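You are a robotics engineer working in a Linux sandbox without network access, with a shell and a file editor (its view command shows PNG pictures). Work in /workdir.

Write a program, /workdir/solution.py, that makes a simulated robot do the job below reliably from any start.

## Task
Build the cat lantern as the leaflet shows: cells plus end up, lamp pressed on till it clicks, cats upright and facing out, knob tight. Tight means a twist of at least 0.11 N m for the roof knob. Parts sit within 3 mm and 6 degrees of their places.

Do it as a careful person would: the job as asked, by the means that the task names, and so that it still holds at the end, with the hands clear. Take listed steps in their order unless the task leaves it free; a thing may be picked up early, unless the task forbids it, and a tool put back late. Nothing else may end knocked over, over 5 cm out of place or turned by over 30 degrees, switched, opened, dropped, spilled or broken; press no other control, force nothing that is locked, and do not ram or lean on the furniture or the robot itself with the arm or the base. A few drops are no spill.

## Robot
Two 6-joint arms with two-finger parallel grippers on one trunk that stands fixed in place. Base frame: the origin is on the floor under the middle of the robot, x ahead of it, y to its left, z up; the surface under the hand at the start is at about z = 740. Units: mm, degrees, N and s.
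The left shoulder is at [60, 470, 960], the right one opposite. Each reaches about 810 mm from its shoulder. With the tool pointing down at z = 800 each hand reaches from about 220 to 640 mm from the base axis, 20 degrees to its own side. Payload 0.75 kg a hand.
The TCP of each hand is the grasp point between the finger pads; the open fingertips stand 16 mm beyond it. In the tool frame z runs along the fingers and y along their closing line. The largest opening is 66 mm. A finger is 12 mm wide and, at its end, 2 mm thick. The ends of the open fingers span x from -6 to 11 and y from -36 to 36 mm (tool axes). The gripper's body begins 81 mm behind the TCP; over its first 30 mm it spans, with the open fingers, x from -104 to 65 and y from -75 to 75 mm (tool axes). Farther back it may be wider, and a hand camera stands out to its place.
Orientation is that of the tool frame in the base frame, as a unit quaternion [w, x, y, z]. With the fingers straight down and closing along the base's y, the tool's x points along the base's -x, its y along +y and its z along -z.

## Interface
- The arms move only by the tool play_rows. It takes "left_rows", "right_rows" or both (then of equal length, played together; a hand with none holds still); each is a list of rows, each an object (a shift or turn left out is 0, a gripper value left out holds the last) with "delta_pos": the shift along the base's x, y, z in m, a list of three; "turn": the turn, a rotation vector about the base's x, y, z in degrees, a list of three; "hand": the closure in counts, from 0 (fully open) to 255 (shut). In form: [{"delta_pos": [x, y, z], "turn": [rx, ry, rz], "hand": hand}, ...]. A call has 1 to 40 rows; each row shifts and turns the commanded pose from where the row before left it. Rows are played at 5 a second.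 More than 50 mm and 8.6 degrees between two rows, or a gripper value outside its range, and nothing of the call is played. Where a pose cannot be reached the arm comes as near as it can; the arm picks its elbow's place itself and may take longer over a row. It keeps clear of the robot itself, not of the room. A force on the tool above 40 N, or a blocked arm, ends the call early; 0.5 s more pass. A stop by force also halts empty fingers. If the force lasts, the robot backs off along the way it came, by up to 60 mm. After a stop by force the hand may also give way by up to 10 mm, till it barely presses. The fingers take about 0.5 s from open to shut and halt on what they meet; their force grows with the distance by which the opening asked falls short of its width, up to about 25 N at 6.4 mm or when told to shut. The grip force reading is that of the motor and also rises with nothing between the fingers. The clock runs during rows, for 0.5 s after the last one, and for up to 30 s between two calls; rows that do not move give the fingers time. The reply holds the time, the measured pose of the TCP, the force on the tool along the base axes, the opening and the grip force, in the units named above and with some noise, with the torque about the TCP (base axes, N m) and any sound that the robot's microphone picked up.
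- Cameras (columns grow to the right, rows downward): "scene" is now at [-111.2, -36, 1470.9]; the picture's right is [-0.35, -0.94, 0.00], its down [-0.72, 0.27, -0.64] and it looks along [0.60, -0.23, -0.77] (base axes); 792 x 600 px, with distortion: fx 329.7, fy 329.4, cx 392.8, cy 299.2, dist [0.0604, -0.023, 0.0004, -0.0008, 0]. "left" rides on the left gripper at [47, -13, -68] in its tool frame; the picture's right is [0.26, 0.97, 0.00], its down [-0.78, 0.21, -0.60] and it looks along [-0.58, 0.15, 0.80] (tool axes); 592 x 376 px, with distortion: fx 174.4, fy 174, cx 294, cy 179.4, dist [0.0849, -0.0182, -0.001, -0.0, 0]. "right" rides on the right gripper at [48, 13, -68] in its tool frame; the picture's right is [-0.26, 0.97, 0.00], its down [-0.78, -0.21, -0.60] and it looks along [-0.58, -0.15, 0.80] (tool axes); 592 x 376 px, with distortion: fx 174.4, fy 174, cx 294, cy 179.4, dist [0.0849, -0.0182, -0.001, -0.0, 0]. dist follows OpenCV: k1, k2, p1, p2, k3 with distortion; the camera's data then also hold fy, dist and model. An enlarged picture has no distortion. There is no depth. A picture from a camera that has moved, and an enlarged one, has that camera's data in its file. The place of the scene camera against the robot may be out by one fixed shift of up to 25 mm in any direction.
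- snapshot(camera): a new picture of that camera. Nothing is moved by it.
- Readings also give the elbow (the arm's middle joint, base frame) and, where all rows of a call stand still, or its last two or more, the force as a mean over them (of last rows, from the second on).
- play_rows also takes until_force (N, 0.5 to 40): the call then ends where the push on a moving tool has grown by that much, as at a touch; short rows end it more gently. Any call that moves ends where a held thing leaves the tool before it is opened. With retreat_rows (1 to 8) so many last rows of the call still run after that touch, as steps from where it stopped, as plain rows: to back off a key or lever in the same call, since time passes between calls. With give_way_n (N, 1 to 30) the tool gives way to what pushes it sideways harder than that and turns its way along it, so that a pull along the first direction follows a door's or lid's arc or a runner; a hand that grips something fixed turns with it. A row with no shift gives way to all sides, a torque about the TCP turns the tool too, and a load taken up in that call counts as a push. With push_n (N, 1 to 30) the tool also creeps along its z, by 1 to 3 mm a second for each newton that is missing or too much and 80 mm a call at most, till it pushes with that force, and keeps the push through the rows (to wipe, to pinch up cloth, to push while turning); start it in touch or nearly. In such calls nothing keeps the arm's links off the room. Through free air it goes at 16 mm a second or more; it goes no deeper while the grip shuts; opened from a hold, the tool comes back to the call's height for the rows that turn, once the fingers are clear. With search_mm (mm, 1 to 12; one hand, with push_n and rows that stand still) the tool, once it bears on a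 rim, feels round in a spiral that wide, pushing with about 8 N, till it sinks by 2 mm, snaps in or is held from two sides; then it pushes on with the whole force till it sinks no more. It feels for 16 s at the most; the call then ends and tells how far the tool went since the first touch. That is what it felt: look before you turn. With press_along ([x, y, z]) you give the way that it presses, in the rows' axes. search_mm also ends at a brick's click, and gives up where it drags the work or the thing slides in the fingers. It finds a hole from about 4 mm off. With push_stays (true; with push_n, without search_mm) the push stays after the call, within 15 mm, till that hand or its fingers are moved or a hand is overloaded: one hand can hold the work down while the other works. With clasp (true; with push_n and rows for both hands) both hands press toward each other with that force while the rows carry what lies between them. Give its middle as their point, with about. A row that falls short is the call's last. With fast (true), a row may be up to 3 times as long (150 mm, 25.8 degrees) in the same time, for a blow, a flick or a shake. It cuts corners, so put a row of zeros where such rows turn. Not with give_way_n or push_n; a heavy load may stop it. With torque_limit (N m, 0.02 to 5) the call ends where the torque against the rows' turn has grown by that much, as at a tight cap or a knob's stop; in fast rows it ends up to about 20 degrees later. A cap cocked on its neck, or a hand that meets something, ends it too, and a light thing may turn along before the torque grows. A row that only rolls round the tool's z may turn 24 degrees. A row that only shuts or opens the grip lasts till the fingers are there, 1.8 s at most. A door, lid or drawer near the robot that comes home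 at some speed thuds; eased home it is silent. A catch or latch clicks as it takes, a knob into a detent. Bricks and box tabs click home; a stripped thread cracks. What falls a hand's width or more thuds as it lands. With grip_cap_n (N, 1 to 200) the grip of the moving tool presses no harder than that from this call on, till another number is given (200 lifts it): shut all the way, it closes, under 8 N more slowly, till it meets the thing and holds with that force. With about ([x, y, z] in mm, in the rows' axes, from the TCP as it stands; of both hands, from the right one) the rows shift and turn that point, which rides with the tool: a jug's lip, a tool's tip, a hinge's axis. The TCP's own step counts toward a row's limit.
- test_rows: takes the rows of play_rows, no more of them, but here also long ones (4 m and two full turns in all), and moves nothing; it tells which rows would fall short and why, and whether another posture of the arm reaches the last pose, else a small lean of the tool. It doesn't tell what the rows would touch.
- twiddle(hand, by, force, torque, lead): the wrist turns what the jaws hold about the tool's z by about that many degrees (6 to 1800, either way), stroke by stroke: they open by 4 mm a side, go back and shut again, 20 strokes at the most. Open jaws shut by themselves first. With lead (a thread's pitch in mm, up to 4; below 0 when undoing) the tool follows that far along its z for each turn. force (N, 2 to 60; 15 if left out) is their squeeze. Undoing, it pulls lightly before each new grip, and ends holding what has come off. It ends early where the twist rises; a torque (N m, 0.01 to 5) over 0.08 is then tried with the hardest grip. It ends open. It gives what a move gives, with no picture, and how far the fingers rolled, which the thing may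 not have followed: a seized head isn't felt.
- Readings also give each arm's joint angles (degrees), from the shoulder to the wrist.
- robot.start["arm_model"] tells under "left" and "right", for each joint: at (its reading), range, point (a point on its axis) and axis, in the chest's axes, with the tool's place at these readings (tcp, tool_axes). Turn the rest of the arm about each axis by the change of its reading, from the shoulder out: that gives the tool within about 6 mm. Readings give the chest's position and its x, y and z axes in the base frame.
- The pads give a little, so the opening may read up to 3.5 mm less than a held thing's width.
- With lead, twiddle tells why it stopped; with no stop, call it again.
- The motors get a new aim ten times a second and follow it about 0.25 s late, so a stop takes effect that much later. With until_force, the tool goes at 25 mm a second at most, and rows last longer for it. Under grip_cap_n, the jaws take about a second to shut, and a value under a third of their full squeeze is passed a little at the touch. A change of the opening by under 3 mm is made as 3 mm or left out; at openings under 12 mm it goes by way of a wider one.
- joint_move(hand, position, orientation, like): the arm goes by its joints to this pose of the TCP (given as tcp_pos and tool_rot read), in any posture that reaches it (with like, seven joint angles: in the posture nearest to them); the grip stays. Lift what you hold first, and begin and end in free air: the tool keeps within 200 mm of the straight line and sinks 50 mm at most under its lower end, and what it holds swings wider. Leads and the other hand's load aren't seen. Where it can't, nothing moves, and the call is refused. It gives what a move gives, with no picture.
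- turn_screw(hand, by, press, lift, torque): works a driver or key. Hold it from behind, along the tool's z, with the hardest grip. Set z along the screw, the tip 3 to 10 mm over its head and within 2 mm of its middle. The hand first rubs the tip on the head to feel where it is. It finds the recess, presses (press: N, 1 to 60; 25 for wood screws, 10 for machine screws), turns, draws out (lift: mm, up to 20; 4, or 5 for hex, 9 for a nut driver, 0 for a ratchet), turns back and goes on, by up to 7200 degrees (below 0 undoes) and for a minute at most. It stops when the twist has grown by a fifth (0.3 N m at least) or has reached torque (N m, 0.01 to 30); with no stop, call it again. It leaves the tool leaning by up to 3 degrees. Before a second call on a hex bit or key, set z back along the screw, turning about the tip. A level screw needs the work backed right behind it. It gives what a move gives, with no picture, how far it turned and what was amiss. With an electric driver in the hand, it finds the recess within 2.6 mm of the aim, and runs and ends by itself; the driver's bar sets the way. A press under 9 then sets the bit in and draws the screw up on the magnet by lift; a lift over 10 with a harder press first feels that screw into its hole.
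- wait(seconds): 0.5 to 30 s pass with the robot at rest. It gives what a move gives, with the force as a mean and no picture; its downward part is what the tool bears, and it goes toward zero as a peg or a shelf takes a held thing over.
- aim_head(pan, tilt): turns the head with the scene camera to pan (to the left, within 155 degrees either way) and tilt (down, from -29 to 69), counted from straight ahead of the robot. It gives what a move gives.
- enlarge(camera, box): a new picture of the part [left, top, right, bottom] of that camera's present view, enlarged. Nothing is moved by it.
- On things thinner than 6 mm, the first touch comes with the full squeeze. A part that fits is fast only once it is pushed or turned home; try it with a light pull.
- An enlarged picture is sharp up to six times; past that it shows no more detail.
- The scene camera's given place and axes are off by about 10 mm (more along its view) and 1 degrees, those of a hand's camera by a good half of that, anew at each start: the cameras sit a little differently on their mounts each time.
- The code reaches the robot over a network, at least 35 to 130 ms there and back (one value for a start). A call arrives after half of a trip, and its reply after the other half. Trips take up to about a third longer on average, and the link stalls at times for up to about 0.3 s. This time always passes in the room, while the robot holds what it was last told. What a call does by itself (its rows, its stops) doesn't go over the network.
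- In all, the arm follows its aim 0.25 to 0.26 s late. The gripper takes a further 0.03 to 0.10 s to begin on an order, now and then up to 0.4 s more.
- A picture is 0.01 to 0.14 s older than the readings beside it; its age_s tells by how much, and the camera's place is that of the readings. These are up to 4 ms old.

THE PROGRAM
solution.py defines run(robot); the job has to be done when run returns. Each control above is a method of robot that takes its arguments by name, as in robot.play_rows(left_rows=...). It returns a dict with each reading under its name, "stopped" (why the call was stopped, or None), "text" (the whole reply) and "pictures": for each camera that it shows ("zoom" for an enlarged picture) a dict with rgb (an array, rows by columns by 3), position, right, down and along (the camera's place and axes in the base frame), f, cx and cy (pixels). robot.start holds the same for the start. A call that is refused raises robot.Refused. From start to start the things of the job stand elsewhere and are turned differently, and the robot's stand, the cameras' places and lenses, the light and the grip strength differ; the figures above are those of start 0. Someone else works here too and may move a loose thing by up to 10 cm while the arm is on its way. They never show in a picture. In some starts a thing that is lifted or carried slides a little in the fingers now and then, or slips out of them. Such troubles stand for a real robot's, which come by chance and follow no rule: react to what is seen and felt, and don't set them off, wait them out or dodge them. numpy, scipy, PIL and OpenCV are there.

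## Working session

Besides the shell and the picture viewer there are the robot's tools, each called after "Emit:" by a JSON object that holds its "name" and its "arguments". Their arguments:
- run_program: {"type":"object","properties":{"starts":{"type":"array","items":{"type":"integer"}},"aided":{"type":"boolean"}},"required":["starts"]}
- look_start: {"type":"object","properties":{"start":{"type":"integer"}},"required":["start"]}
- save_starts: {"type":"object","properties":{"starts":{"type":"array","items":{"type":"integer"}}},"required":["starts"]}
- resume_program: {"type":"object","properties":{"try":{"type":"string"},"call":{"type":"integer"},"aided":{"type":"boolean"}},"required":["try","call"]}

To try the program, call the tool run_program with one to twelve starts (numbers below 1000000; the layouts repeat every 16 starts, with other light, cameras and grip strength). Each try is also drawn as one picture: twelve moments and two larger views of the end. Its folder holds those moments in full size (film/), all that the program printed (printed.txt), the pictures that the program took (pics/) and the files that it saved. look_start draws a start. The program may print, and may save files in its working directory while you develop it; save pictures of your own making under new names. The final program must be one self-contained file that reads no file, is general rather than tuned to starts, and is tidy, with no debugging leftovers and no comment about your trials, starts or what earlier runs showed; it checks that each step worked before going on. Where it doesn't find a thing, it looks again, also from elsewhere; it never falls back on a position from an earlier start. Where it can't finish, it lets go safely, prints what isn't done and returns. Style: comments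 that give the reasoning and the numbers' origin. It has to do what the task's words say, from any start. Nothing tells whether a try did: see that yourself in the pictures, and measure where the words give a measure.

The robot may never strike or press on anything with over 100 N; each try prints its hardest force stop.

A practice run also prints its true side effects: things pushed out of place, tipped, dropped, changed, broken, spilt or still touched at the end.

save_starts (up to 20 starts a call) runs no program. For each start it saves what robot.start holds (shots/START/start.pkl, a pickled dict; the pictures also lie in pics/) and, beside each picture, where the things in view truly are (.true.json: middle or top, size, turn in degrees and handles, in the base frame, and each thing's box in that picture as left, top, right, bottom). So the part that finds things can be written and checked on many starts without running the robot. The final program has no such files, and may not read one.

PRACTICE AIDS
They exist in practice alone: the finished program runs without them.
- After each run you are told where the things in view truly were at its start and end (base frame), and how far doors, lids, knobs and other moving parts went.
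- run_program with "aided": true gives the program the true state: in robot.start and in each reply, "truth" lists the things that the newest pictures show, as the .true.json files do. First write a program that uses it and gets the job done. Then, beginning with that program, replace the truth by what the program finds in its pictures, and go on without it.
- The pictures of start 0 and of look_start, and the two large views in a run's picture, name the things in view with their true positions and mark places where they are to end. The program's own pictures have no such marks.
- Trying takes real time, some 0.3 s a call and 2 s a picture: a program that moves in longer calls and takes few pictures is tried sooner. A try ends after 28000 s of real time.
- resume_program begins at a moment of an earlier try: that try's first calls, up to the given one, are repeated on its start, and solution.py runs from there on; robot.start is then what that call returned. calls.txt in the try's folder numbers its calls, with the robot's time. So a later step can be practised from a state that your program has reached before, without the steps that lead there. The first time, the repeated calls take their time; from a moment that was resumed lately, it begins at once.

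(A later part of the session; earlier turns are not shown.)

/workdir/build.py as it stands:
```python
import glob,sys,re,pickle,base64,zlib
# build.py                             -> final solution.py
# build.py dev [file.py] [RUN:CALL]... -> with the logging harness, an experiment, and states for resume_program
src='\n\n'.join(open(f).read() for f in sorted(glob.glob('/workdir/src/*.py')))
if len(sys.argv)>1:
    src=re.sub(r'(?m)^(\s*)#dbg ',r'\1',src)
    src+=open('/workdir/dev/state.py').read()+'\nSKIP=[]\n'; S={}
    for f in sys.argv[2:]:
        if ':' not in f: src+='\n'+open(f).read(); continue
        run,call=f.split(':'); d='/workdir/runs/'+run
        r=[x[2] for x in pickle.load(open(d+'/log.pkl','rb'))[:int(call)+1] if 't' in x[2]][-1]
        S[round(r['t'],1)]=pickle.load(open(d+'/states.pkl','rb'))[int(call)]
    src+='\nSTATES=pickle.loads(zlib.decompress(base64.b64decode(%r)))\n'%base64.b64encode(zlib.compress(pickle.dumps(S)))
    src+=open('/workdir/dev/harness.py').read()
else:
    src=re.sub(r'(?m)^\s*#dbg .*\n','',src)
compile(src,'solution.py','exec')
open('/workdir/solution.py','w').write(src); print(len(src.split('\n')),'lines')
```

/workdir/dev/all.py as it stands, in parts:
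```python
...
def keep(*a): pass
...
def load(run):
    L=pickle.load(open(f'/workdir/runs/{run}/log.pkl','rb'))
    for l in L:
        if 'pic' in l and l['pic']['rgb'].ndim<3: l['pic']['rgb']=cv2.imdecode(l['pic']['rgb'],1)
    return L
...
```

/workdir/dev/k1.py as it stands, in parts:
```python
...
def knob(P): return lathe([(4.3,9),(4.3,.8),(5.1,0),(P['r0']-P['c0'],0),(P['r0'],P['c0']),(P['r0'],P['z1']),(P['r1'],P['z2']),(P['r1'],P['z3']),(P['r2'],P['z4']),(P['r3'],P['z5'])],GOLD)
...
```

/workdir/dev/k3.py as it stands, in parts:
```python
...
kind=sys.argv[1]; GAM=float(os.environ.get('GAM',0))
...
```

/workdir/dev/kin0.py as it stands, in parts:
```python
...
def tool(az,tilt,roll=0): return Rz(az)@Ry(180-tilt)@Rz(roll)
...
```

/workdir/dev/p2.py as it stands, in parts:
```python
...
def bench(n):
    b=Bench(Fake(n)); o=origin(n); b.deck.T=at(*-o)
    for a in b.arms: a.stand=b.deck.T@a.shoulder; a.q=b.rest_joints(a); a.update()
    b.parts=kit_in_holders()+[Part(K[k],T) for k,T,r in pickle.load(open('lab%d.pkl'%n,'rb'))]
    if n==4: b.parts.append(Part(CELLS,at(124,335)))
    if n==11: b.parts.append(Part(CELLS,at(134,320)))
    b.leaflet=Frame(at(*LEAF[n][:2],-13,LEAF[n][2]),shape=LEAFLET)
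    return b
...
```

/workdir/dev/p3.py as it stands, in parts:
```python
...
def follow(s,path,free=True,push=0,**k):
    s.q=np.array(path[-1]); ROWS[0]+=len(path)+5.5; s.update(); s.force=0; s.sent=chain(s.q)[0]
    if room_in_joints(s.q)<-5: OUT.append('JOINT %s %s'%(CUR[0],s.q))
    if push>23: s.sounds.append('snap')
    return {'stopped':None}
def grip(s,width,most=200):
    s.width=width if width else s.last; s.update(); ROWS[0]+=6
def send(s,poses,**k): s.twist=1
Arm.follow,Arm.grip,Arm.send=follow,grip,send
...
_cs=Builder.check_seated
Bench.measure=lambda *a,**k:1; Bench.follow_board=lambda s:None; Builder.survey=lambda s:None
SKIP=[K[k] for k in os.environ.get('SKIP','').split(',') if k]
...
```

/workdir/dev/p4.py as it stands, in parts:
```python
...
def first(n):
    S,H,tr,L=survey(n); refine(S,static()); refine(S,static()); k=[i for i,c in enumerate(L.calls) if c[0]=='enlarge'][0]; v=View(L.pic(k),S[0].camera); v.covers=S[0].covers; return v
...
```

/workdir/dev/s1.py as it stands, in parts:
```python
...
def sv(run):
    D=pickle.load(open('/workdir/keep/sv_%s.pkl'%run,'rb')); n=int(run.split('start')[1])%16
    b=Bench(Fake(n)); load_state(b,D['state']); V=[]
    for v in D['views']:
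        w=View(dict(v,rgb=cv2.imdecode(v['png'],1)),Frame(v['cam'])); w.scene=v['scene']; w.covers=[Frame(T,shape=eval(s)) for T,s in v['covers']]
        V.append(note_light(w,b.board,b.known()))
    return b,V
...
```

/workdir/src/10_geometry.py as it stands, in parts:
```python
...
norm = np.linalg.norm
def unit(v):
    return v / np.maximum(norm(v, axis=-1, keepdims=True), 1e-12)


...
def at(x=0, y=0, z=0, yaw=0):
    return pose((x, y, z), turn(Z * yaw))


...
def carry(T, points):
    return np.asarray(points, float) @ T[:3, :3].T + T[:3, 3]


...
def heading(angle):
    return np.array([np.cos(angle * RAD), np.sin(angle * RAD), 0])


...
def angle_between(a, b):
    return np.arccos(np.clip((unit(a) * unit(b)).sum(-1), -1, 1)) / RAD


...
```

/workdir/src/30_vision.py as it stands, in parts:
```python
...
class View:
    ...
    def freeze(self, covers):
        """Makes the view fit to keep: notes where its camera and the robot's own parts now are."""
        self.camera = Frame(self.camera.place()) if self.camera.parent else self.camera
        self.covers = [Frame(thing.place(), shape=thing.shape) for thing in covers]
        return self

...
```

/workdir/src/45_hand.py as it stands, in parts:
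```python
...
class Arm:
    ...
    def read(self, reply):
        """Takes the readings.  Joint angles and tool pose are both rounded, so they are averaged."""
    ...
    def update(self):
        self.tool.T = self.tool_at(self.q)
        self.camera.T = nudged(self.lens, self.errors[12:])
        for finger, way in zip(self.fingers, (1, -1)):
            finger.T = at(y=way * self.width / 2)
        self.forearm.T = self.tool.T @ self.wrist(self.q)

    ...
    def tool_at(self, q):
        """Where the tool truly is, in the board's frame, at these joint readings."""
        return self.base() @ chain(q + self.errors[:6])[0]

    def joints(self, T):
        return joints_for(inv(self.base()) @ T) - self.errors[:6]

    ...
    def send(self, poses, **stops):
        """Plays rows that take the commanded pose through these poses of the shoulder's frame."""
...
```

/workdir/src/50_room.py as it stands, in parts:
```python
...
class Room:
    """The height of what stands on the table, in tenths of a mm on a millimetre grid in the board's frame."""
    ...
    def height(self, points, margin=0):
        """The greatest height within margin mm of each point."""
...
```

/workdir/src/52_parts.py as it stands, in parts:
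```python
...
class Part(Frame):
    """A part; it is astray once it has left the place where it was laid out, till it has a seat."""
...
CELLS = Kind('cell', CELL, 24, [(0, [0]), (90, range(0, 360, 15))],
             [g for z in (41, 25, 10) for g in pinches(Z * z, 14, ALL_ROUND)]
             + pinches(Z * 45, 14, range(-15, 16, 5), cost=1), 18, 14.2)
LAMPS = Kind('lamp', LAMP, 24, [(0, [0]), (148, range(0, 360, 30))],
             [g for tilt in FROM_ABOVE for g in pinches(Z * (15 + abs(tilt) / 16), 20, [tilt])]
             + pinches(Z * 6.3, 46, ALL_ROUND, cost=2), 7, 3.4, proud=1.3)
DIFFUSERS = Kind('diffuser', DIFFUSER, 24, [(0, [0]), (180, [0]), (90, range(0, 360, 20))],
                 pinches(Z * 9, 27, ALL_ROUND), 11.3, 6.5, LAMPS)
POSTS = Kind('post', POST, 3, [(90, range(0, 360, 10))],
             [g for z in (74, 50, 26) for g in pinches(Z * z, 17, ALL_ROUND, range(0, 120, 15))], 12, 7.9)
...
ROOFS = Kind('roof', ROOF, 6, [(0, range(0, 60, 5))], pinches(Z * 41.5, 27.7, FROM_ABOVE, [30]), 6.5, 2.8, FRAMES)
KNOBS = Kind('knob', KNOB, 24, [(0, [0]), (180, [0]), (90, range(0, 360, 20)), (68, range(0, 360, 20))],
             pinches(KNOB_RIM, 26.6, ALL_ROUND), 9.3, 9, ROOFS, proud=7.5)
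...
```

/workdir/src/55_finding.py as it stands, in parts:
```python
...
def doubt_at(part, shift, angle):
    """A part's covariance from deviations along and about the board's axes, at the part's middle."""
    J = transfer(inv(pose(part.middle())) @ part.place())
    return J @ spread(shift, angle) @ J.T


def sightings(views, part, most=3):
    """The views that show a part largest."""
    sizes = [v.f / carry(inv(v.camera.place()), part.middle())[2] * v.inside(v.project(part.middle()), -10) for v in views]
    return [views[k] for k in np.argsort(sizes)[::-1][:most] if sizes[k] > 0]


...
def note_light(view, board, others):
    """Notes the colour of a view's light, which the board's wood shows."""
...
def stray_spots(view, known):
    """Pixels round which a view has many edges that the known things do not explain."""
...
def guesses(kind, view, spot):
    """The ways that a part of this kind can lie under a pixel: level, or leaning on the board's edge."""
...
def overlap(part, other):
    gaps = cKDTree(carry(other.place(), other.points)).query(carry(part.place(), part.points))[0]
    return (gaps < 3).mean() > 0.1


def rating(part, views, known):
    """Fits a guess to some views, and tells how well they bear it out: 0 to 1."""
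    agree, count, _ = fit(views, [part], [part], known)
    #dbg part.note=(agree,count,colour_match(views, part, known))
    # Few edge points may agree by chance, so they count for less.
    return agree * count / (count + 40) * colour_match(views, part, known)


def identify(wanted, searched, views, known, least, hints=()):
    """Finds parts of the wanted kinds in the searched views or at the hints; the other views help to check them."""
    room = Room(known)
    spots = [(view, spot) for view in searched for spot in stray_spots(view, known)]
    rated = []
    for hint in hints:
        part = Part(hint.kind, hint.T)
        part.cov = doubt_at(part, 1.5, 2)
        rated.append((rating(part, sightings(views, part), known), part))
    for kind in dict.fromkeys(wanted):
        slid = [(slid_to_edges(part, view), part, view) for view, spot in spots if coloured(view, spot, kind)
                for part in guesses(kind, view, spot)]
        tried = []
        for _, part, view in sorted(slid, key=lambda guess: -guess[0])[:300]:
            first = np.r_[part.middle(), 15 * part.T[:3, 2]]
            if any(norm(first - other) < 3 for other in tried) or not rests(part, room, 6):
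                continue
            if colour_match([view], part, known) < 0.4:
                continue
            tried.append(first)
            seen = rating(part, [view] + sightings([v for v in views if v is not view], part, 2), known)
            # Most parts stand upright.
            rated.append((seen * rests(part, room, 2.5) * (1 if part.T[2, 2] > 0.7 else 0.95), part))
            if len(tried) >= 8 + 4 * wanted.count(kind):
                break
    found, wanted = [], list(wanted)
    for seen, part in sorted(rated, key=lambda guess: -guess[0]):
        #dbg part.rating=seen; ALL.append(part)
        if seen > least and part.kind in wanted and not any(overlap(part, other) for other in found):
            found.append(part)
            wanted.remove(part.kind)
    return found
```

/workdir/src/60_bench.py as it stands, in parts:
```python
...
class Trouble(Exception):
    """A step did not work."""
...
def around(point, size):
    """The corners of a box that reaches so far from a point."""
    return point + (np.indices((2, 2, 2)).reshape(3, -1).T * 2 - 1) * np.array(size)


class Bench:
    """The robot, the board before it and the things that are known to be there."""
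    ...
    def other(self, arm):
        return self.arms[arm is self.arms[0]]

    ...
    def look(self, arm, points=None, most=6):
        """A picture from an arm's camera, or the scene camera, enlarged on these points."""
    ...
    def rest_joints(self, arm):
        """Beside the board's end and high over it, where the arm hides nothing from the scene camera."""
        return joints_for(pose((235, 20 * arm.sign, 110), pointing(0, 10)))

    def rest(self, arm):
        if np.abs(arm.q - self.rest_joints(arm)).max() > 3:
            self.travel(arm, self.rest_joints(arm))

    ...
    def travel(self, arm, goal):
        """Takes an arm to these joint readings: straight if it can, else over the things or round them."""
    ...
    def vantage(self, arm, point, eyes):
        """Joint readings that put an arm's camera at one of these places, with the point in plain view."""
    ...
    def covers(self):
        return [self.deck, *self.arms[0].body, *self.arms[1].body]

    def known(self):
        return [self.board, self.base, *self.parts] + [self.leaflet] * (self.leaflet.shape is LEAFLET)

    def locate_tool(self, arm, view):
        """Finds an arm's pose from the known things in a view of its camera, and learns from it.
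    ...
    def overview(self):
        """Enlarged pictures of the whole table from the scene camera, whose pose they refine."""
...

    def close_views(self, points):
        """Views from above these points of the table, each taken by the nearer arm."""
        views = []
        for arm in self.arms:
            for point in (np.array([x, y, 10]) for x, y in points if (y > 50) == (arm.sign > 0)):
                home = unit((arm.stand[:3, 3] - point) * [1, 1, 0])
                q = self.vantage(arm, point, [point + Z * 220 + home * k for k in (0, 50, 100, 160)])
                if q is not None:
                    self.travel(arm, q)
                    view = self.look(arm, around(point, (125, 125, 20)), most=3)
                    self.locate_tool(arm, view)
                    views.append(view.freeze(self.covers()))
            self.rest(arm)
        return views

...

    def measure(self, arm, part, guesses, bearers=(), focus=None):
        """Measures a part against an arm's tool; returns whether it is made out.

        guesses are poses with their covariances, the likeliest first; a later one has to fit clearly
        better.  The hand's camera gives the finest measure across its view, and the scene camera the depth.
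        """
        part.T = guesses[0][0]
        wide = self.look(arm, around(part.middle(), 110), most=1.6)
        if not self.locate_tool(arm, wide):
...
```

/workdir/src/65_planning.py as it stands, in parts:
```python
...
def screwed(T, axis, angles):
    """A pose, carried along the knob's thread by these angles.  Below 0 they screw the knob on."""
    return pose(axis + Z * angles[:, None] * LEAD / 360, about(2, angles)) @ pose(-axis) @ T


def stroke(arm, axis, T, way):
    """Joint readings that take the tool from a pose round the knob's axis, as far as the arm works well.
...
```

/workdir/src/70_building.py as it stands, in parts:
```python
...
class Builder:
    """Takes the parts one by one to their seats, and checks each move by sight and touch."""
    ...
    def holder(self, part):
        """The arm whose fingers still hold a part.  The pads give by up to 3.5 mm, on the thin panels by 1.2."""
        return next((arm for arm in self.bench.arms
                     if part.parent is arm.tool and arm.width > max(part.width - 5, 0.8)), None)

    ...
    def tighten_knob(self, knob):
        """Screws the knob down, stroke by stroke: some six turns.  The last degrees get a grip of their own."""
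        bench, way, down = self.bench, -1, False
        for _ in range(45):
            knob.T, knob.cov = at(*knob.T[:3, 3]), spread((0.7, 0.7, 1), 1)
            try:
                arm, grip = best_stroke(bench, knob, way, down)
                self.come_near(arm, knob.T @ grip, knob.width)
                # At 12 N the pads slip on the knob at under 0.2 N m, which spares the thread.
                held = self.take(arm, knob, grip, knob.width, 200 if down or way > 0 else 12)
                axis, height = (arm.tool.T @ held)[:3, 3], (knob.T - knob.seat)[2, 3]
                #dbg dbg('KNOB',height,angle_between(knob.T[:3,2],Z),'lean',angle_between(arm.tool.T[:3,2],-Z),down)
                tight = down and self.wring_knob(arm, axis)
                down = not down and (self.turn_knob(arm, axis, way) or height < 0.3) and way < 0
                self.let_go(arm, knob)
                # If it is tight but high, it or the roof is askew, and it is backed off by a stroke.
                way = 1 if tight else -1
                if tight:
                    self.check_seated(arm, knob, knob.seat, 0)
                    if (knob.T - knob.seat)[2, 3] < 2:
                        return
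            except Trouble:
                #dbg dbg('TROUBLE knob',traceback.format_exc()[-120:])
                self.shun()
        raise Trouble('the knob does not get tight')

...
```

```bash
cd /workdir && python - <<'E'
def sub(f,a,b,n=1):
    s=open(f).read(); assert s.count(a)==n,(f,a,s.count(a)); open(f,'w').write(s.replace(a,b))
def between(f,a,b,new):
    s=open(f).read(); i=s.index(a); j=s.index(b,i) if b else len(s); open(f,'w').write(s[:i]+new+s[j:])
H='src/45_hand.py'; B='src/60_bench.py'; P='src/65_planning.py'; U='src/70_building.py'; F='src/55_finding.py'
sub(U,"height < 0.3) and way < 0","height < 0.7) and way < 0")
sub(U,"bench, way, down = self.bench, -1, False\n","bench, way, down, knob.width = self.bench, -1, False, KNOBS.widths[0]\n")
E
cat dev/s1.py dev/sv.py dev/all.py; ls keep; grep -h "found" runs/019_start5[29]/out.txt runs/019_start61/out.txt
```

```text
from all import *
exec(open('state.py').read())
def sv(run):
    D=pickle.load(open('/workdir/keep/sv_%s.pkl'%run,'rb')); n=int(run.split('start')[1])%16
    b=Bench(Fake(n)); load_state(b,D['state']); V=[]
    for v in D['views']:
        w=View(dict(v,rgb=cv2.imdecode(v['png'],1)),Frame(v['cam'])); w.scene=v['scene']; w.covers=[Frame(T,shape=eval(s)) for T,s in v['covers']]
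        V.append(note_light(w,b.board,b.known()))
    return b,V
def crop(v,p,things,others,R=55,size=330):
    c=v.project(p); r=R*v.f/carry(inv(v.camera.place()),p)[2]; im=overlay(v,things,others) if things else v.smooth
    M=np.array([[size/2/r,0,size/2-c[0]*size/2/r],[0,size/2/r,size/2-c[1]*size/2/r]])
    return cv2.warpAffine(im,M,(size,size),flags=cv2.INTER_CUBIC)
if __name__=='__main__':
    ims=[]
    for run,xy in (('019_start52',(124,335)),('018_start36',(124,335)),('019_start59',(134.3,320)),('019_start59',(133.2,261))):
        b,V=sv(run); p=Part(CELLS,at(*xy)); vs=sightings(V,p,5); p.cov=doubt_at(p,(3,3,.3),.7)
        r=rating(p,vs[:3],b.known()); print(run,r,p.note,p.middle(),[(v.scene,len(a),round(a.mean(),2) if len(a) else 0) for v in vs for a in [Outline(v,[p],b.known()).agreement()]],[v.camera.place()[:3,3] for v in vs])
        ims+=[crop(v,p.middle(),[p],b.known()) for v in vs]+[ims[0]*0]*(5-len(vs)) if ims else [crop(v,p.middle(),[p],b.known()) for v in vs]
    sheet(ims,cols=5)
# sv.py RUN... : replays the survey of a run, and saves its views to keep/sv_RUN.pkl
import sys,glob,pickle,re,os,cv2
for RUN in sys.argv[1:]:
    d=glob.glob('/workdir/runs/'+RUN)[0]; G={}
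    exec(open(d+'/solution.py').read().split('# ---- dev harness')[0],G); G.update(ALL=[],dbg=lambda *a:0,keep=lambda *a:0,mark=lambda b:0)
    exec(open('/workdir/dev/state.py').read(),G)
    L=pickle.load(open(d+'/log.pkl','rb')); files=sorted(glob.glob(d+'/pics/*_zoom.png'),key=lambda f:int(f.split('/')[-1].split('_')[0]))
    class R:
        start=L[0][2]; n=0; k=0; Refused=KeyError
        def __getattr__(s,name):
            def g(**k):
                s.n+=1; nm,kk,r=L[s.n]
                assert nm==name,s.n
                if name=='enlarge': r=dict(r,pictures={'zoom':dict(r['pictures']['zoom'],rgb=cv2.imread(files[s.k])[...,::-1].copy())}); s.k+=1
                return r
            return g
    r=R(); B=G['Builder'](r); look=G['Bench'].look
    def lk(self,*a,**k): v=look(self,*a,**k); v.png=cv2.imencode('.png',cv2.imread(files[r.k-1])[...,::-1])[1]; v.scene=a[0] is None; return v
    G['Bench'].look=lk
    names={id(G['DECK']):'DECK',id(G['LOWER_ARM']):'LOWER_ARM',id(G['FINGERS'][0]):'FINGERS[0]',id(G['FINGERS'][1]):'FINGERS[1]',id(G['PALMS']['left']):'PALMS["left"]',id(G['PALMS']['right']):'PALMS["right"]'}
    def ident(wanted,searched,views,*a):
        pickle.dump(dict(state=G['dump_state'](B.bench),views=[dict(png=v.png,f=v.f,cx=v.centre[0],cy=v.centre[1],cam=v.camera.place(),scene=v.scene,covers=[(c.T,names[id(c.shape)]) for c in v.covers]) for v in views]),open('/workdir/keep/sv_%s.pkl'%RUN,'wb'))
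        raise StopIteration
    G['identify']=ident
    try: B.survey()
    except StopIteration: print(RUN,'ok',r.n,flush=True)
    except Exception as e: print(RUN,'failed',repr(e),flush=True)
import glob,pickle,time,json,sys,os,re
ALL=[]
def dbg(*a): pass
def keep(*a): pass
for _f in sorted(glob.glob('/workdir/src/*.py')): exec(compile(re.sub(r'(?m)^(\s*)#dbg ',r'\1',open(_f).read()),_f,'exec'))
np.set_printoptions(precision=2,suppress=True,linewidth=200)
def load(run):
    L=pickle.load(open(f'/workdir/runs/{run}/log.pkl','rb'))
    for l in L:
        if 'pic' in l and l['pic']['rgb'].ndim<3: l['pic']['rgb']=cv2.imdecode(l['pic']['rgb'],1)
    return L
def static():
    return [Frame(at(),shape=BOARD),Frame(at(),shape=BASE),Frame(at(*FRAME_REST),shape=FRAME)]+[Frame(at(*p,1,-90),shape=POST) for p in POST_HOLDERS]+[Frame(at(*p,.3)@pose(R=turn(Y*2.3)),shape=PANEL) for p in PANEL_RACKS]
def overlay(v,things,others=(),sc=1,title=''):
    im=cv2.resize(v.smooth,None,fx=sc,fy=sc,interpolation=cv2.INTER_CUBIC)
    o=Outline(v,list(things),list(others),most=3000); ok=o.agreement()
    for q,a in zip(o.pixels,ok):
        cv2.circle(im,tuple(np.round(((q+.5)*sc-.5)*8).astype(int)),6,(0,255,0) if a else (255,0,255),-1,cv2.LINE_AA,3)
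    cv2.putText(im,title,(3,14),0,.5,(0,255,255),1)
    return im
def sheet(ims,out='/workdir/pics/a.png',cols=3):
    h=max(i.shape[0] for i in ims); w=max(i.shape[1] for i in ims)
    W=np.zeros((h*((len(ims)+cols-1)//cols),w*cols,3),'u1')
    for k,i in enumerate(ims): W[k//cols*h:k//cols*h+i.shape[0],k%cols*w:k%cols*w+i.shape[1]]=i
    cv2.imwrite(out,W[...,::-1])
class Fake:
    def __init__(s,n): s.start=pickle.load(open(f'/workdir/shots/{n}/start.pkl','rb'))
POST00={0:(382,42),1:(482,-8),2:(482,42),3:(432,92),4:(482,42),5:(382,-58),6:(482,-8),7:(432,-108),8:(432,42),9:(382,-58),10:(382,92),11:(432,-8),12:(432,92),13:(432,-8),14:(482,-58),15:(432,92)}
def origin(n): return np.array([POST00[n%16][0]+8,POST00[n%16][1]-122,754.])
def rundir(run):
    return (glob.glob(f'/workdir/keep/{run}*')+glob.glob(f'/workdir/runs/{run}*'))[0]
class Log:
    def __init__(s,run):
        s.d=rundir(run); s.all=pickle.load(open(s.d+'/log.pkl','rb')); s.start=s.all[0][2]
        s.calls=[l for l in s.all if l[0]!='note']; s.notes=[l[1] for l in s.all if l[0]=='note']
    def pic(s,n):
        k=sum(c[0]=='enlarge' for c in s.calls[:n]); f=sorted(glob.glob(s.d+'/pics/*_zoom.png'),key=lambda f:int(f.split('/')[-1].split('_')[0]))[k]
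        p=s.calls[n][2]['pictures']['zoom']; return dict(p,rgb=cv2.imread(f)[...,::-1].copy())
def survey(n):
    """scene views, hand views (frozen), truth of survey run of layout n"""
    L=Log('0[01][089]_start%d'%(16+n)); S=[]; H=[]
    for k in L.notes:
        v=View(L.pic(k['n']),Frame(k['cam'])); v.n=k['n']
        v.covers=[Frame(k['deck'],shape=DECK)]
        for T,w,F,side in zip(k['tools'],k['widths'],k['forearms'],('right','left')):
            v.covers+=[Frame(T@at(y=s*w/2),shape=f) for f,s in zip(FINGERS,(1,-1))]+[Frame(T,shape=PALMS[side]),Frame(F,shape=LOWER_ARM)]
        (S if k['tag']=='scene' else H).append(v)
    tr={(t['name'],tuple(t['centre'])):t for k in L.notes for t in L.calls[k['n']][2].get('truth',[]) if 'centre' in t}
    return S,H,list(tr.values()),L
007_start10
008_start16
008_start17
009_start18
009_start19
009_start20
009_start21
009_start22
009_start23
009_start24
010_start25
010_start26
010_start27
010_start28
010_start29
010_start30
010_start31
011_start21
011_start23
011_start24
011_start26
013_start21
013_start23
013_start24
013_start26
019_start49
019_start50
019_start51
019_start52
019_start53
019_start54
019_start57
019_start59
019_start60
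019_start61
019_start62
019_start63
m_018_start32.pkl
m_018_start36.pkl
m_018_start39.pkl
m_018_start40.pkl
m_018_start42.pkl
m_019_start53.pkl
m_019_start54.pkl
m_019_start57.pkl
m_019_start60.pkl
m_019_start62.pkl
m_019_start63.pkl
sol013.py
sv_018_start32.pkl
sv_018_start36.pkl
sv_018_start39.pkl
sv_018_start40.pkl
sv_018_start42.pkl
sv_019_start49.pkl
sv_019_start50.pkl
sv_019_start51.pkl
sv_019_start52.pkl
sv_019_start53.pkl
sv_019_start54.pkl
sv_019_start57.pkl
sv_019_start59.pkl
sv_019_start60.pkl
sv_019_start61.pkl
sv_019_start62.pkl
sv_019_start63.pkl
 128.2 #56 found lamp 0.76 [-142.95    4.88    9.05] 34.70
 128.2 #56 found diffuser 0.73 [-101.    269.84    8.8 ] 0.27
 128.2 #56 found cell 0.69 [-111.86  189.92   25.07] 0.15
 128.2 #56 found cell 0.67 [-60.01 304.74  25.34] 0.12
 128.2 #56 found roof 0.62 [ -44.49 -333.91   28.4 ] 0.15
 128.2 #56 found knob 0.53 [-220.83  -86.07   -0.38] 66.73
 120.8 #54 found lamp 0.74 [-145.34  -21.79    7.79] 31.19
 120.8 #54 found diffuser 0.70 [-103.38   92.11    9.2 ] 0.47
 120.8 #54 found roof 0.69 [ -44.53 -335.8    28.55] 0.16
 120.8 #54 found knob 0.68 [-132.16  -96.86   13.49] 0.15
 120.8 #54 found cell 0.53 [-161.14  178.45   -6.83] 90.14
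 120.8 #54 found cell 0.48 [133.23 261.04  25.31] 0.18
 120.8 #54 found cell 0.45 [-169.06  177.46    6.93] 87.91
 385.4 #207 found cell 0.43 [134.29 320.09  25.27] 0.10
 115.4 #52 found lamp 0.75 [-58.97 115.06  10.23] 0.72
 115.4 #52 found roof 0.72 [-124.5  -225.42   29.47] 0.15
 115.4 #52 found diffuser 0.65 [-112.43  -55.73    9.19] 0.26
 115.4 #52 found knob 0.64 [-100.08   17.98   13.52] 0.29
 115.4 #52 found cell 0.64 [-90.83 378.86  11.14] 0.08
 115.4 #52 found cell 0.61 [-65.83 187.99  25.07] 0.34
 115.4 #52 found cell 0.60 [133.27 262.    25.23] 0.18
```

```bash
cd /workdir && python - <<'E'
def sub(f,a,b,n=1):
    s=open(f).read(); assert s.count(a)==n,(f,a,s.count(a)); open(f,'w').write(s.replace(a,b))
def between(f,a,b,new):
    s=open(f).read(); i=s.index(a); j=s.index(b,i) if b else len(s); open(f,'w').write(s[:i]+new+s[j:])
H='src/45_hand.py'; B='src/60_bench.py'; P='src/65_planning.py'; U='src/70_building.py'; F='src/55_finding.py'
between(F,'def identify(','    for kind in dict.fromkeys','''def identify(wanted, searched, views, known, room, hints):
    """Guesses at parts of the wanted kinds, in the searched views and at the hints.

    Returns them with their ratings by all the views, the best first.
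    """
    spots = [(view, spot) for view in searched for spot in stray_spots(view, known)]
    rated = []
    for hint in hints:
        # A post can spin in its holder.
        for yaw in (0, 30, 60, -30) if hint.kind is POSTS else (0,):
            part = Part(hint.kind, hint.T @ at(yaw=yaw))
            part.cov = doubt_at(part, 1.5, (2, 2, 6))
            rated.append((rating(part, sightings(views, part), known), part))
''')
between(F,'    found, wanted = [], list(wanted)',None,'''    return sorted(rated, key=lambda guess: -guess[0])
''')
between(B,'    def close_views(self','    def measure(self','''    def near_view(self, arm, point, eyes, size):
        """A view round a point from the first of these places that an arm's camera reaches, in a list; else none."""
        q = self.vantage(arm, point, eyes)
        if q is None:
            return []
        self.rest(self.other(arm))
        self.travel(arm, q)
        view = self.look(arm, around(point, size), most=3)
        self.locate_tool(arm, view)
        return [note_light(view.freeze(self.covers()), self.board, self.known())]

    def views_from_above(self, points):
        """Views of these points of the table, each taken by the nearer arm."""
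        views = []
        for arm in self.arms:
            for point in (np.array([x, y, 10]) for x, y in points if (y > 50) == (arm.sign > 0)):
                home = unit((arm.stand[:3, 3] - point) * [1, 1, 0])
                views += self.near_view(arm, point, [point + Z * 220 + home * k for k in (0, 50, 100, 160)], (125, 125, 20))
        return views

    def second_look(self, part):
        """A slanting view of a part from near by, from a side where little hides it."""
        room, points, middle = Room(self.known()), carry(part.T, part.points[::7]), part.middle()

        def hidden(eye):
            lines = points + np.linspace(0.02, 1, 60)[:, None, None] * (eye - points)
            return round((room.height(lines) > lines[..., 2]).any(0).mean(), 1)

        eyes = sorted((middle + (110 + part.shape.radius) * unit(heading(azimuth) + Z * slope)
                       for slope in (1, 2) for azimuth in range(0, 360, 30)), key=hidden)
        arms = sorted(self.arms, key=lambda arm: norm(arm.stand[:3, 3] - middle))
        size = 30 + part.shape.radius
        return self.near_view(arms[0], middle, eyes, size) or self.near_view(arms[1], middle, eyes, size)

    def search(self, wanted, hints=()):
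        """Finds parts of the wanted kinds.  hints are parts in poses where one may well be; it looks there first."""
        wanted, found, doubtful, checked = list(wanted), [], [], []
        points = [(x, y) for x, ys in ((-150, (-300, -70, 140, 350)), (90, (-300, -70, 140, 300, 420))) for y in ys]
        if hints:
            points.sort(key=lambda point: norm(point - hints[0].middle()[:2]))
        elsewhere = [(x, y) for x in (-190, -30, 140) for y in (-400, -185, 35, 245, 450)]
        tiles = [note_light(view, self.board, self.known()) for view in self.overview()]
        views = list(tiles)

        def is_new(part, others):
            return part.kind in wanted and not any(overlap(part, other) for other in others)

        def take(searched, least, hints):
            """True parts mostly rate over 0.6, and false ones under 0.48."""
            room = Room([thing for thing in self.known() if thing not in found])
            for seen, part in identify(wanted, searched, views, self.known(), room, hints) if wanted else []:
                if seen > least and is_new(part, self.parts):
                    #dbg dbg('found',part.kind.name,seen,part.middle(),angle_between(part.T[:3,2],Z))
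                    wanted.remove(part.kind)
                    self.parts.append(part)
                    found.append(part)
                elif seen > 0.25:
                    doubtful.append((seen, part))

        for batch in (points[:2], points[2:], elsewhere) if hints else (points, elsewhere):
            above = self.views_from_above(batch) if wanted else []
            views += above
            for k, searched in enumerate([tiles] + [[view] for view in above]):
                take(searched, 0.56, () if k else hints)
            most = len(checked) + 2 + 2 * len(wanted)
            for seen, part in sorted(doubtful, key=lambda guess: -guess[0]):
                if len(checked) < most and is_new(part, self.parts + [c for c in checked if c.kind is part.kind]):
                    #dbg dbg('doubtful',part.kind.name,seen,part.middle(),angle_between(part.T[:3,2],Z))
                    checked.append(part)
                    near = self.second_look(part)
                    #dbg for v in near: keep(v,[part],self.known(),'second')
                    views += near
                    take(near, 0.5, [part])
        take(views, 0.42, hints)
        if wanted:
            raise Trouble(f'a {wanted[0].name} is nowhere to be seen')
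        return found

''')
E
cat > dev/s2.py <<'E'
# offline: the first round of search on saved survey views, with the second looks planned only
from s1 import *
def dbg(*a): print('  ',*[('%.2f'%x if isinstance(x,(float,np.floating)) else x) for x in a])
import all as A; A.dbg=dbg
for run in sys.argv[1:]:
    b,V=sv(run); t=time.time(); print(run)
    for a in b.arms: a.q=b.rest_joints(a); a.width=66; a.update()
    b.overview=lambda:[v for v in V if v.scene]
    n=[0]
    def above(p):
        n[0]+=1
        if n[0]>1: raise StopIteration
        return [v for v in V if not v.scene]
    b.views_from_above=above
    def nv(arm,point,eyes,size):
        q=b.vantage(arm,point,eyes)
        print('      look',arm.side,None if q is None else (q,(arm.tool_at(q)@arm.camera.T)[:3,3]-point)); return []
    b.near_view=nv
    try: b.search([CELLS,CELLS,CELLS,LAMPS,DIFFUSERS,ROOFS,KNOBS])
    except StopIteration: print('   second round')
    print('   %.0f s'%(time.time()-t),flush=True)
E
cd dev && (python s2.py 019_start52 019_start59 019_start49 019_start50 019_start51 019_start53 019_start54 018_start32 > /tmp/a.txt 2>&1 & python s2.py 018_start36 019_start61 019_start57 019_start60 019_start62 019_start63 018_start39 018_start40 018_start42 > /tmp/b.txt 2>&1; wait); cat /tmp/a.txt /tmp/b.txt | awk '!(/found/ && $3>0.62)' | sed -E 's/ +/ /g'
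```

```text
Still running in the background as job /tmp/bash_jobs.1000/e824c822dd64 (pid 30544).
```

```bash
cat /tmp/bash_jobs.1000/e824c822dd64/stdout | cut -c1-150; cat /tmp/bash_jobs.1000/e824c822dd64/stderr
```

```text
019_start52
 found roof 0.60 [ -44.55 -333.82 28.66] 0.15
 doubtful knob 0.46 [-219.31 -86.42 -0.86] 61.64
 look right (array([ 32.49, 33.77, 107.03, 42.26, 69.24, 126.42]), array([89.1, -0. , 89.1]))
 look left (array([-64.51, 63.78, 37.58, -24.09, 62.42, 87.98]), array([44.55, 77.16, 89.1 ]))
 found knob 0.56 [-220.83 -85.89 1.23] 64.24
 doubtful cell 0.44 [124.27 334.71 25.19] 0.33
 look left (array([ -0.77, 45.05, 92.87, -85.79, 50.47, -21.46]), array([-48.05, 83.22, 96.1 ]))
 look right None
 second round
 126 s
019_start59
 found knob 0.62 [-131.94 -96.82 13.48] 0.09
 found diffuser 0.62 [-102.93 92.05 8.71] 0.68
 found cell 0.56 [133.13 260.97 25.2 ] 0.14
 doubtful cell 0.50 [134.15 320. 25.14] 0.14
 look left (array([ -9.57, 56.95, 50.92, -44.91, 90.24, -151.98]), array([48.05, 83.22, 96.1 ]))
 look right None
 found cell 0.51 [134.09 319.98 25.29] 0.13
 doubtful cell 0.47 [-161.54 178.37 -6.74] 88.64
 look left (array([-50.28, 26.61, 110.66, -49.28, 32.04, 90.55]), array([ 0. , 96.1, 96.1]))
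 look right (array([67.85, 36.11, 93.41, -4.03, 20.57, 7.47]), array([-48.05, -83.22, 96.1 ]))
 found cell 0.50 [-160. 178.67 -9.29] 89.00
 144 s
019_start49
 found knob 0.60 [-147.66 121.24 3.21] 12.71
 found cell 0.57 [-132.14 395.55 -6.73] 90.32
 found diffuser 0.57 [-40.13 419.53 -4.54] 179.28
 58 s
019_start50
 found knob 0.62 [ -65.6 -105.97 13.2 ] 0.12
 found roof 0.60 [ -42.8 -363.78 29.06] 0.16
 found cell 0.57 [-94.13 395.24 -6.63] 89.02
 73 s
019_start51
 found knob 0.58 [-74.65 122.02 13.2 ] 0.27
 found diffuser 0.56 [-194.45 -90.47 0.11] 89.24
 doubtful cell 0.56 [-162.48 362.25 -6.48] 88.89
 look left (array([ 13.6 , 22.96, 134.82, -38.12, 62.27, -76.81]), array([48.05, 83.22, 96.1 ]))
 look right None
 found cell 0.56 [-162.56 362.11 -6.12] 89.00
 119 s
019_start53
 found knob 0.60 [-92.98 -48.85 13.47] 0.16
 found roof 0.58 [ 31.53 -340.95 28.78] 0.15
 67 s
019_start54
 found knob 0.61 [ 28.46 -278.84 13.31] 0.12
 70 s
018_start32
 59 s
018_start36
 doubtful cell 0.49 [124.11 334.76 25.27] 0.09
 look left (array([ -2.19, 64.85, 40.62, -39.69, 93.86, -125.48]), array([48.05, 83.22, 96.1 ]))
 look right None
 doubtful knob 0.44 [-219.18 -86.48 -0.95] 61.50
 look right (array([ 36.62, 28.55, 111.94, 37.26, 52.71, 139.99]), array([89.1, 0. , 89.1]))
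 look left (array([-67.22, 58.72, 49.51, -23.97, 52.98, 114.31]), array([44.55, 77.16, 89.1 ]))
 found knob 0.52 [-220.36 -86.07 0.92] 62.78
 doubtful cell 0.26 [ -69.46 -180.07 6.92] 90.69
 look right (array([ 45.83, 32.71, 95.3 , -30.99, 66.78, 95.56]), array([-48.05, 83.22, 96.1 ]))
 look left None
 second round
 136 s
019_start61
 found cell 0.62 [-65.96 187.95 25.11] 0.31
 found knob 0.62 [-100.04 18.03 13.69] 0.21
 119 s
019_start57
 found knob 0.62 [ -54.6 -133. 13.2] 0.20
 found lamp 0.58 [-142.49 363.94 7.68] 35.29
 doubtful roof 0.54 [-106.04 -288.55 30.46] 0.31
 look right (array([ 41.72, 15.76, 124.82, -30.58, 74.58, -122.99]), array([ 64.13, 111.07, 128.25]))
 look left None
 found roof 0.54 [-107.22 -287.1 32.88] 0.32
 doubtful cell 0.52 [-71.94 234.94 25.17] 0.11
 look left (array([-40.99, 37.99, 81.75, -36.9 , 71.21, 146.31]), array([83.22, 48.05, 96.1 ]))
 look right (array([ 74.58, 37.78, 82.42, -32.23, 44.8 , 100.15]), array([-96.1, -0. , 96.1]))
 found cell 0.53 [-71.94 234.94 25.2 ] 0.18
 doubtful cell 0.52 [-162.21 134.95 -6.71] 89.11
 look right (array([ 46.51, 25.2 , 124.16, 86.99, 34.67, -77.09]), array([ 0. , -96.1, 96.1]))
 look left (array([-58.01, 36.74, 91.14, -44.6 , 38.67, 77.69]), array([48.05, 83.22, 96.1 ]))
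 found cell 0.55 [-162.27 134.97 -6.44] 89.17
 doubtful cell 0.49 [-47.03 288.96 25.12] 0.05
 look left (array([-29.92, 33.14, 93.73, -49.46, 76.25, 127.96]), array([48.05, 83.22, 96.1 ]))
 look right (array([ 73.72, 54.8 , 48.35, -25.64, 58.97, 58.28]), array([-96.1, -0. , 96.1]))
 doubtful cell 0.28 [20.37 85.64 7.05] 90.43
 look right (array([ 48.03, 22.44, 114.52, -7.56, 11.75, -51.86]), array([-48.05, -83.22, 96.1 ]))
 look left (array([-65.69, 65.12, 30.27, 18.54, 66.39, 32.64]), array([-52.64, 30.39, 121.56]))
 doubtful cell 0.27 [150.98 137.94 -6.85] 88.65
 look right (array([ 43.62, 53.36, 52.17, -10.18, 62.56, 74.21]), array([-60.78, 0. , 121.56]))
 look left None
 second round
 192 s
019_start60
 found cell 0.62 [-43.08 282.72 25.28] 0.29
 66 s
019_start62
 found cell 0.62 [-129.04 301.01 25.15] 0.27
 found roof 0.60 [-118.94 -313.01 30.03] 0.23
 found cell 0.58 [-42.37 394.76 -6.92] 90.51
 76 s
019_start63
 found knob 0.60 [-111.51 19.09 14.17] 0.27
 73 s
018_start39
 found cell 0.61 [-41.93 282.93 25.07] 0.07
 found cell 0.57 [-161.23 170.42 -6.84] 88.82
 doubtful roof 0.54 [ -84.46 -190.14 26.79] 0.43
 look right (array([ 50.15, 35.48, 108.65, -40.69, 83.49, -56.91]), array([ -0. , 128.25, 128.25]))
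 look left None
 found roof 0.56 [ -83.99 -190.58 26.04] 0.52
 doubtful knob 0.53 [-118.12 -54.77 13.58] 0.16
 look right (array([ 54.96, 17.36, 125.54, -33.99, 52.3 , 135.71]), array([-44.55, 77.16, 89.1 ]))
 look left None
 found knob 0.53 [-118.52 -54.57 14.33] 0.65
 100 s
018_start40
 doubtful cell 0.53 [-40.82 397.51 -6.85] 90.31
 look left (array([ -0.38, 37.06, 102.34, -41.48, 69.89, -101.89]), array([83.22, 48.05, 96.1 ]))
 look right None
 found cell 0.55 [-40.86 397.48 -6.78] 90.25
 doubtful cell 0.53 [-160.95 17.73 -6.37] 87.42
 look right (array([ 74.92, 46.4 , 72.44, -35.45, 71.52, 112.76]), array([-48.05, 83.22, 96.1 ]))
 look left (array([-57.14, 41.95, 82.93, -32.97, 42.44, 43.04]), array([-0. , 96.1, 96.1]))
 found cell 0.52 [-161.18 17.64 -5.44] 87.79
 77 s
018_start42
 found roof 0.60 [ -53.71 -334.87 28.64] 0.29
 found cell 0.60 [-103.37 90.88 25.5 ] 0.20
 doubtful diffuser 0.50 [-124.92 -18.92 9. ] 0.06
 look right (array([ 51.65, 43.32, 76.58, 30.2 , 70.91, -150.26]), array([89.16, -0. , 89.16]))
 look left (array([-57.55, 56.86, 49.4 , -30.02, 81.75, 106.32]), array([77.22, 44.58, 89.16]))
 found diffuser 0.57 [-125.83 -18.86 10.85] 0.39
 72 s
```

```bash
cd /workdir && python - <<'E'
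def sub(f,a,b,n=1):
    s=open(f).read(); assert s.count(a)==n,(f,a,s.count(a)); open(f,'w').write(s.replace(a,b))
H='src/45_hand.py'; B='src/60_bench.py'; P='src/65_planning.py'; U='src/70_building.py'; F='src/55_finding.py'
sub(F,"            part.cov = doubt_at(part, 1.5, (2, 2, 6))\n","            part.cov = hint.cov\n")
sub(B,'''        if hints:
            points.sort(''','''        for hint in hints:
            hint.cov = doubt_at(hint, 1.5, (2, 2, 6))
        if hints:
            points.sort(''')
sub('dev/p3.py',"def send(s,poses,**k): s.twist=1","def send(s,poses,**k): s.twist=1; ROWS[0]+=4")
sub('dev/p3.py',"    if push>23: s.sounds.append('snap')\n","    if push>23: s.sounds.append('snap')\n    s.twist=0\n")
sub('dev/p3.py',"Bench.measure=lambda *a,**k:1;","""_tk=Builder.turn_knob
def tk(s,arm,axis,way):
    n=len(stroke(arm,axis,arm.tool.T,way)); N.setdefault('strokes',[]).append((n*8,round(angle_between(arm.tool.T[:3,2],-Z)))); _tk(s,arm,axis,way); return len(N['strokes'])>2
Builder.turn_knob=tk
_wk=Builder.wring_knob
def wk(s,arm,axis):
    N['wring']=(round(angle_between(arm.tool.T[:3,2],-Z)),np.round(arm.q),np.round(arm.joints(screwed(arm.tool.T,axis,np.array([-12])))[0]-arm.q,1)); return _wk(s,arm,axis)
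Builder.wring_knob=wk
def me(s,arm,part,guesses,*a): part.T=guesses[0][0]; return True
Bench.measure=me;""")
E
cd dev; (python p3.py 2 3 0 1 4 5 6 7 > /tmp/a.txt 2>&1 & python p3.py 12 8 9 10 11 13 14 15 > /tmp/b.txt 2>&1; wait); cat /tmp/a.txt /tmp/b.txt
```

```text
2 48s {'pass': 4, 'strokes': [(32, 15), (120, 25), (120, 25)], 'wring': (16, array([41., 37., 60.,  3., 67., -9.]), array([ 1.2, -0.1,  0.2, -4. , -0.2, 14.3]))} sim 923 []
3 48s {'pass': 4, 'strokes': [(24, 30), (120, 25), (120, 25)], 'wring': (16, array([49., 37., 60.,  2., 67., -7.]), array([ 1.2,  0. , -0. , -4. ,  0. , 14.3]))} sim 869 ['panel: travel right 1 NARROW']
0 61s {'pass': 1, 'strokes': [(152, 7), (320, 0), (320, 0)], 'wring': (0, array([ 50.,  34.,  64.,   0.,  81., -10.]), array([-0.1,  0. , -0. , -0. ,  0. , 11.9]))} sim 902 ['cell: travel left 3  NARROW']
1 51s {'pass': 8, 'strokes': [(88, 7), (320, 0), (320, 0)], 'wring': (0, array([  38.,   42.,   50.,    0.,   88., -157.]), array([ 0.1,  0.1, -0.2,  0. ,  0.1, 12.1]))} sim 1032 []
4 51s {'pass': 3, 'strokes': [(64, 30), (120, 25), (120, 25)], 'wring': (16, array([41., 37., 60.,  3., 67., -9.]), array([ 1.2, -0.1,  0.2, -4. , -0.2, 14.3]))} sim 951 ['cell: travel left 4  NARROW']
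5 46s {'pass': 1, 'strokes': [(168, 15), (320, 0), (320, 0)], 'wring': (0, array([41., 20., 88.,  0., 72., -9.]), array([-0.1,  0. , -0. ,  0. , -0. , 11.9]))} sim 767 []
6 54s {'pass': 6, 'strokes': [(88, 7), (320, 0), (320, 0)], 'wring': (0, array([  38.,   42.,   50.,    0.,   88., -157.]), array([ 0.1,  0.1, -0.2,  0. ,  0.1, 12.1]))} sim 999 []
7 49s {'pass': 3, 'strokes': [(160, 0), (320, 0), (320, 0)], 'wring': (0, array([32., 22., 85., -0., 73., -8.]), array([-0.1,  0. , -0. , -0. , -0. , 11.9]))} sim 834 []
12 49s {'pass': 3, 'strokes': [(24, 15), (120, 25), (120, 25)], 'wring': (16, array([49., 37., 60.,  2., 67., -7.]), array([ 1.2,  0. , -0. , -4. ,  0. , 14.3]))} sim 824 ['panel: travel right 1 NARROW']
8 51s {'pass': 6, 'strokes': [(96, 7), (320, 0), (320, 0)], 'wring': (0, array([46., 43., 49.,  0., 88., -9.]), array([-0.1,  0. , -0. ,  0. ,  0. , 11.9]))} sim 927 []
9 45s {'pass': 2, 'strokes': [(160, 7), (320, 0), (320, 0)], 'wring': (0, array([41., 20., 88.,  0., 72., -9.]), array([-0.1,  0. , -0. ,  0. , -0. , 11.9]))} sim 832 []
10 46s {'pass': 1, 'strokes': [(88, 7), (320, 0), (320, 0)], 'wring': (0, array([  53.,   43.,   49.,    0.,   88., -157.]), array([ 0.1,  0.1, -0.2,  0. ,  0.1, 12.1]))} sim 803 []
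11 62s {'pass': 9, 'strokes': [(160, 0), (320, 0), (320, 0)], 'wring': (0, array([42., 34., 65., -0., 81., -8.]), array([-0.1,  0. , -0. , -0. , -0. , 11.9]))} sim 1030 []
Traceback (most recent call last):
  File "/workdir/dev/p3.py", line 43, in <module>
    try: B.build(); B.withdraw()
         ~~~~~~~^^
  File "/workdir/src/70_building.py", line 398, in build
    self.fill(ordered)
    ~~~~~~~~~^^^^^^^^^
  File "/workdir/src/70_building.py", line 376, in fill
    if self.advance(ordered):
       ~~~~~~~~~~~~^^^^^^^^^
  File "/workdir/src/70_building.py", line 361, in advance
    part, *how = choose(bench, [ways] + ordered[1:])
                 ~~~~~~^^^^^^^^^^^^^^^^^^^^^^^^^^^^^
  File "/workdir/src/65_planning.py", line 201, in choose
    later = np.array([[min(*((costs[arm].min(1) + w.hoped[2][arm]).min() for arm in costs), 50) for w in ordered]
            ~~~~~~~~~~~~~~~~~~~~~~~~~~~~~~~~~~~~~~~~~~~~~~~~~~~~~~~~~~~~~~~~~~~~~~~~~~~~~~~~~~~~~~~~~~~~~~~~~~~~~
IndexError: too many indices for array: array is 1-dimensional, but 2 were indexed
```

```bash
cd /workdir/dev; python - <<'E'
import pickle
for n in (4,11,13): print(n,[(k,T[:3,3].round()) for k,T,r in pickle.load(open('lab%d.pkl'%n,'rb'))])
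E
sed -i "s/^    if n==11: b.parts.append(Part(CELLS,at(134,320)))/&\n    if n==13 and sum(p.kind is CELLS for p in b.parts)<3: b.parts.append(Part(CELLS,at(133,262)))/" p2.py; (python p3.py 13 > /tmp/a.txt 2>&1 & python p3.py 14 15 > /tmp/b.txt 2>&1; wait); cat /tmp/a.txt /tmp/b.txt | cut -c1-300
```

```text
4 [('diffuser', array([-101.,  270.,    0.])), ('lamp', array([-136.,    5.,   -1.])), ('cell', array([-112.,  190.,    0.])), ('roof', array([ -46., -333.,    1.])), ('cell', array([-60., 305.,   0.])), ('knob', array([-231.,  -83.,   -7.]))]
11 [('lamp', array([-139.,  -22.,   -2.])), ('roof', array([ -46., -335.,    1.])), ('knob', array([-132.,  -97.,    0.])), ('diffuser', array([-103.,   92.,   -0.])), ('cell', array([-136.,  177.,   -7.])), ('cell', array([133., 261.,   0.]))]
13 [('lamp', array([-59., 115.,  -0.])), ('roof', array([-124., -225.,    1.])), ('knob', array([-100.,   18.,   -0.])), ('cell', array([-66., 188.,   0.])), ('cell', array([-91., 379., -14.])), ('diffuser', array([-112.,  -56.,   -0.]))]
13 59s {'pass': 8, 'strokes': [(104, 30), (320, 0), (320, 0)], 'wring': (0, array([42., 34., 65., -0., 81., -8.]), array([-0.1,  0. , -0. , -0. , -0. , 11.9]))} sim 993 []
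14 42s {'pass': 6, 'strokes': [(152, 7), (320, 0), (320, 0)], 'wring': (0, array([ 34.,  36.,  61.,   0.,  83., -11.]), array([-0.1,  0. , -0. ,  0. ,  0. , 11.9]))} sim 890 []
15 46s {'pass': 3, 'strokes': [(24, 15), (120, 25), (120, 25)], 'wring': (16, array([49., 37., 60.,  2., 67., -7.]), array([ 1.2,  0. , -0. , -4. ,  0. , 14.3]))} sim 825 ['panel: travel right 1 NARROW']
```

```bash
cd /workdir && rm -rf old/src_020 && cp -r src old/src_020 && python build.py dev && df -h /workdir | tail -1 && du -sh runs keep
```

```text
2366 lines
/dev/vda        252G  8.2G   73G  11% /
4.7G	runs
1.4G	keep
```

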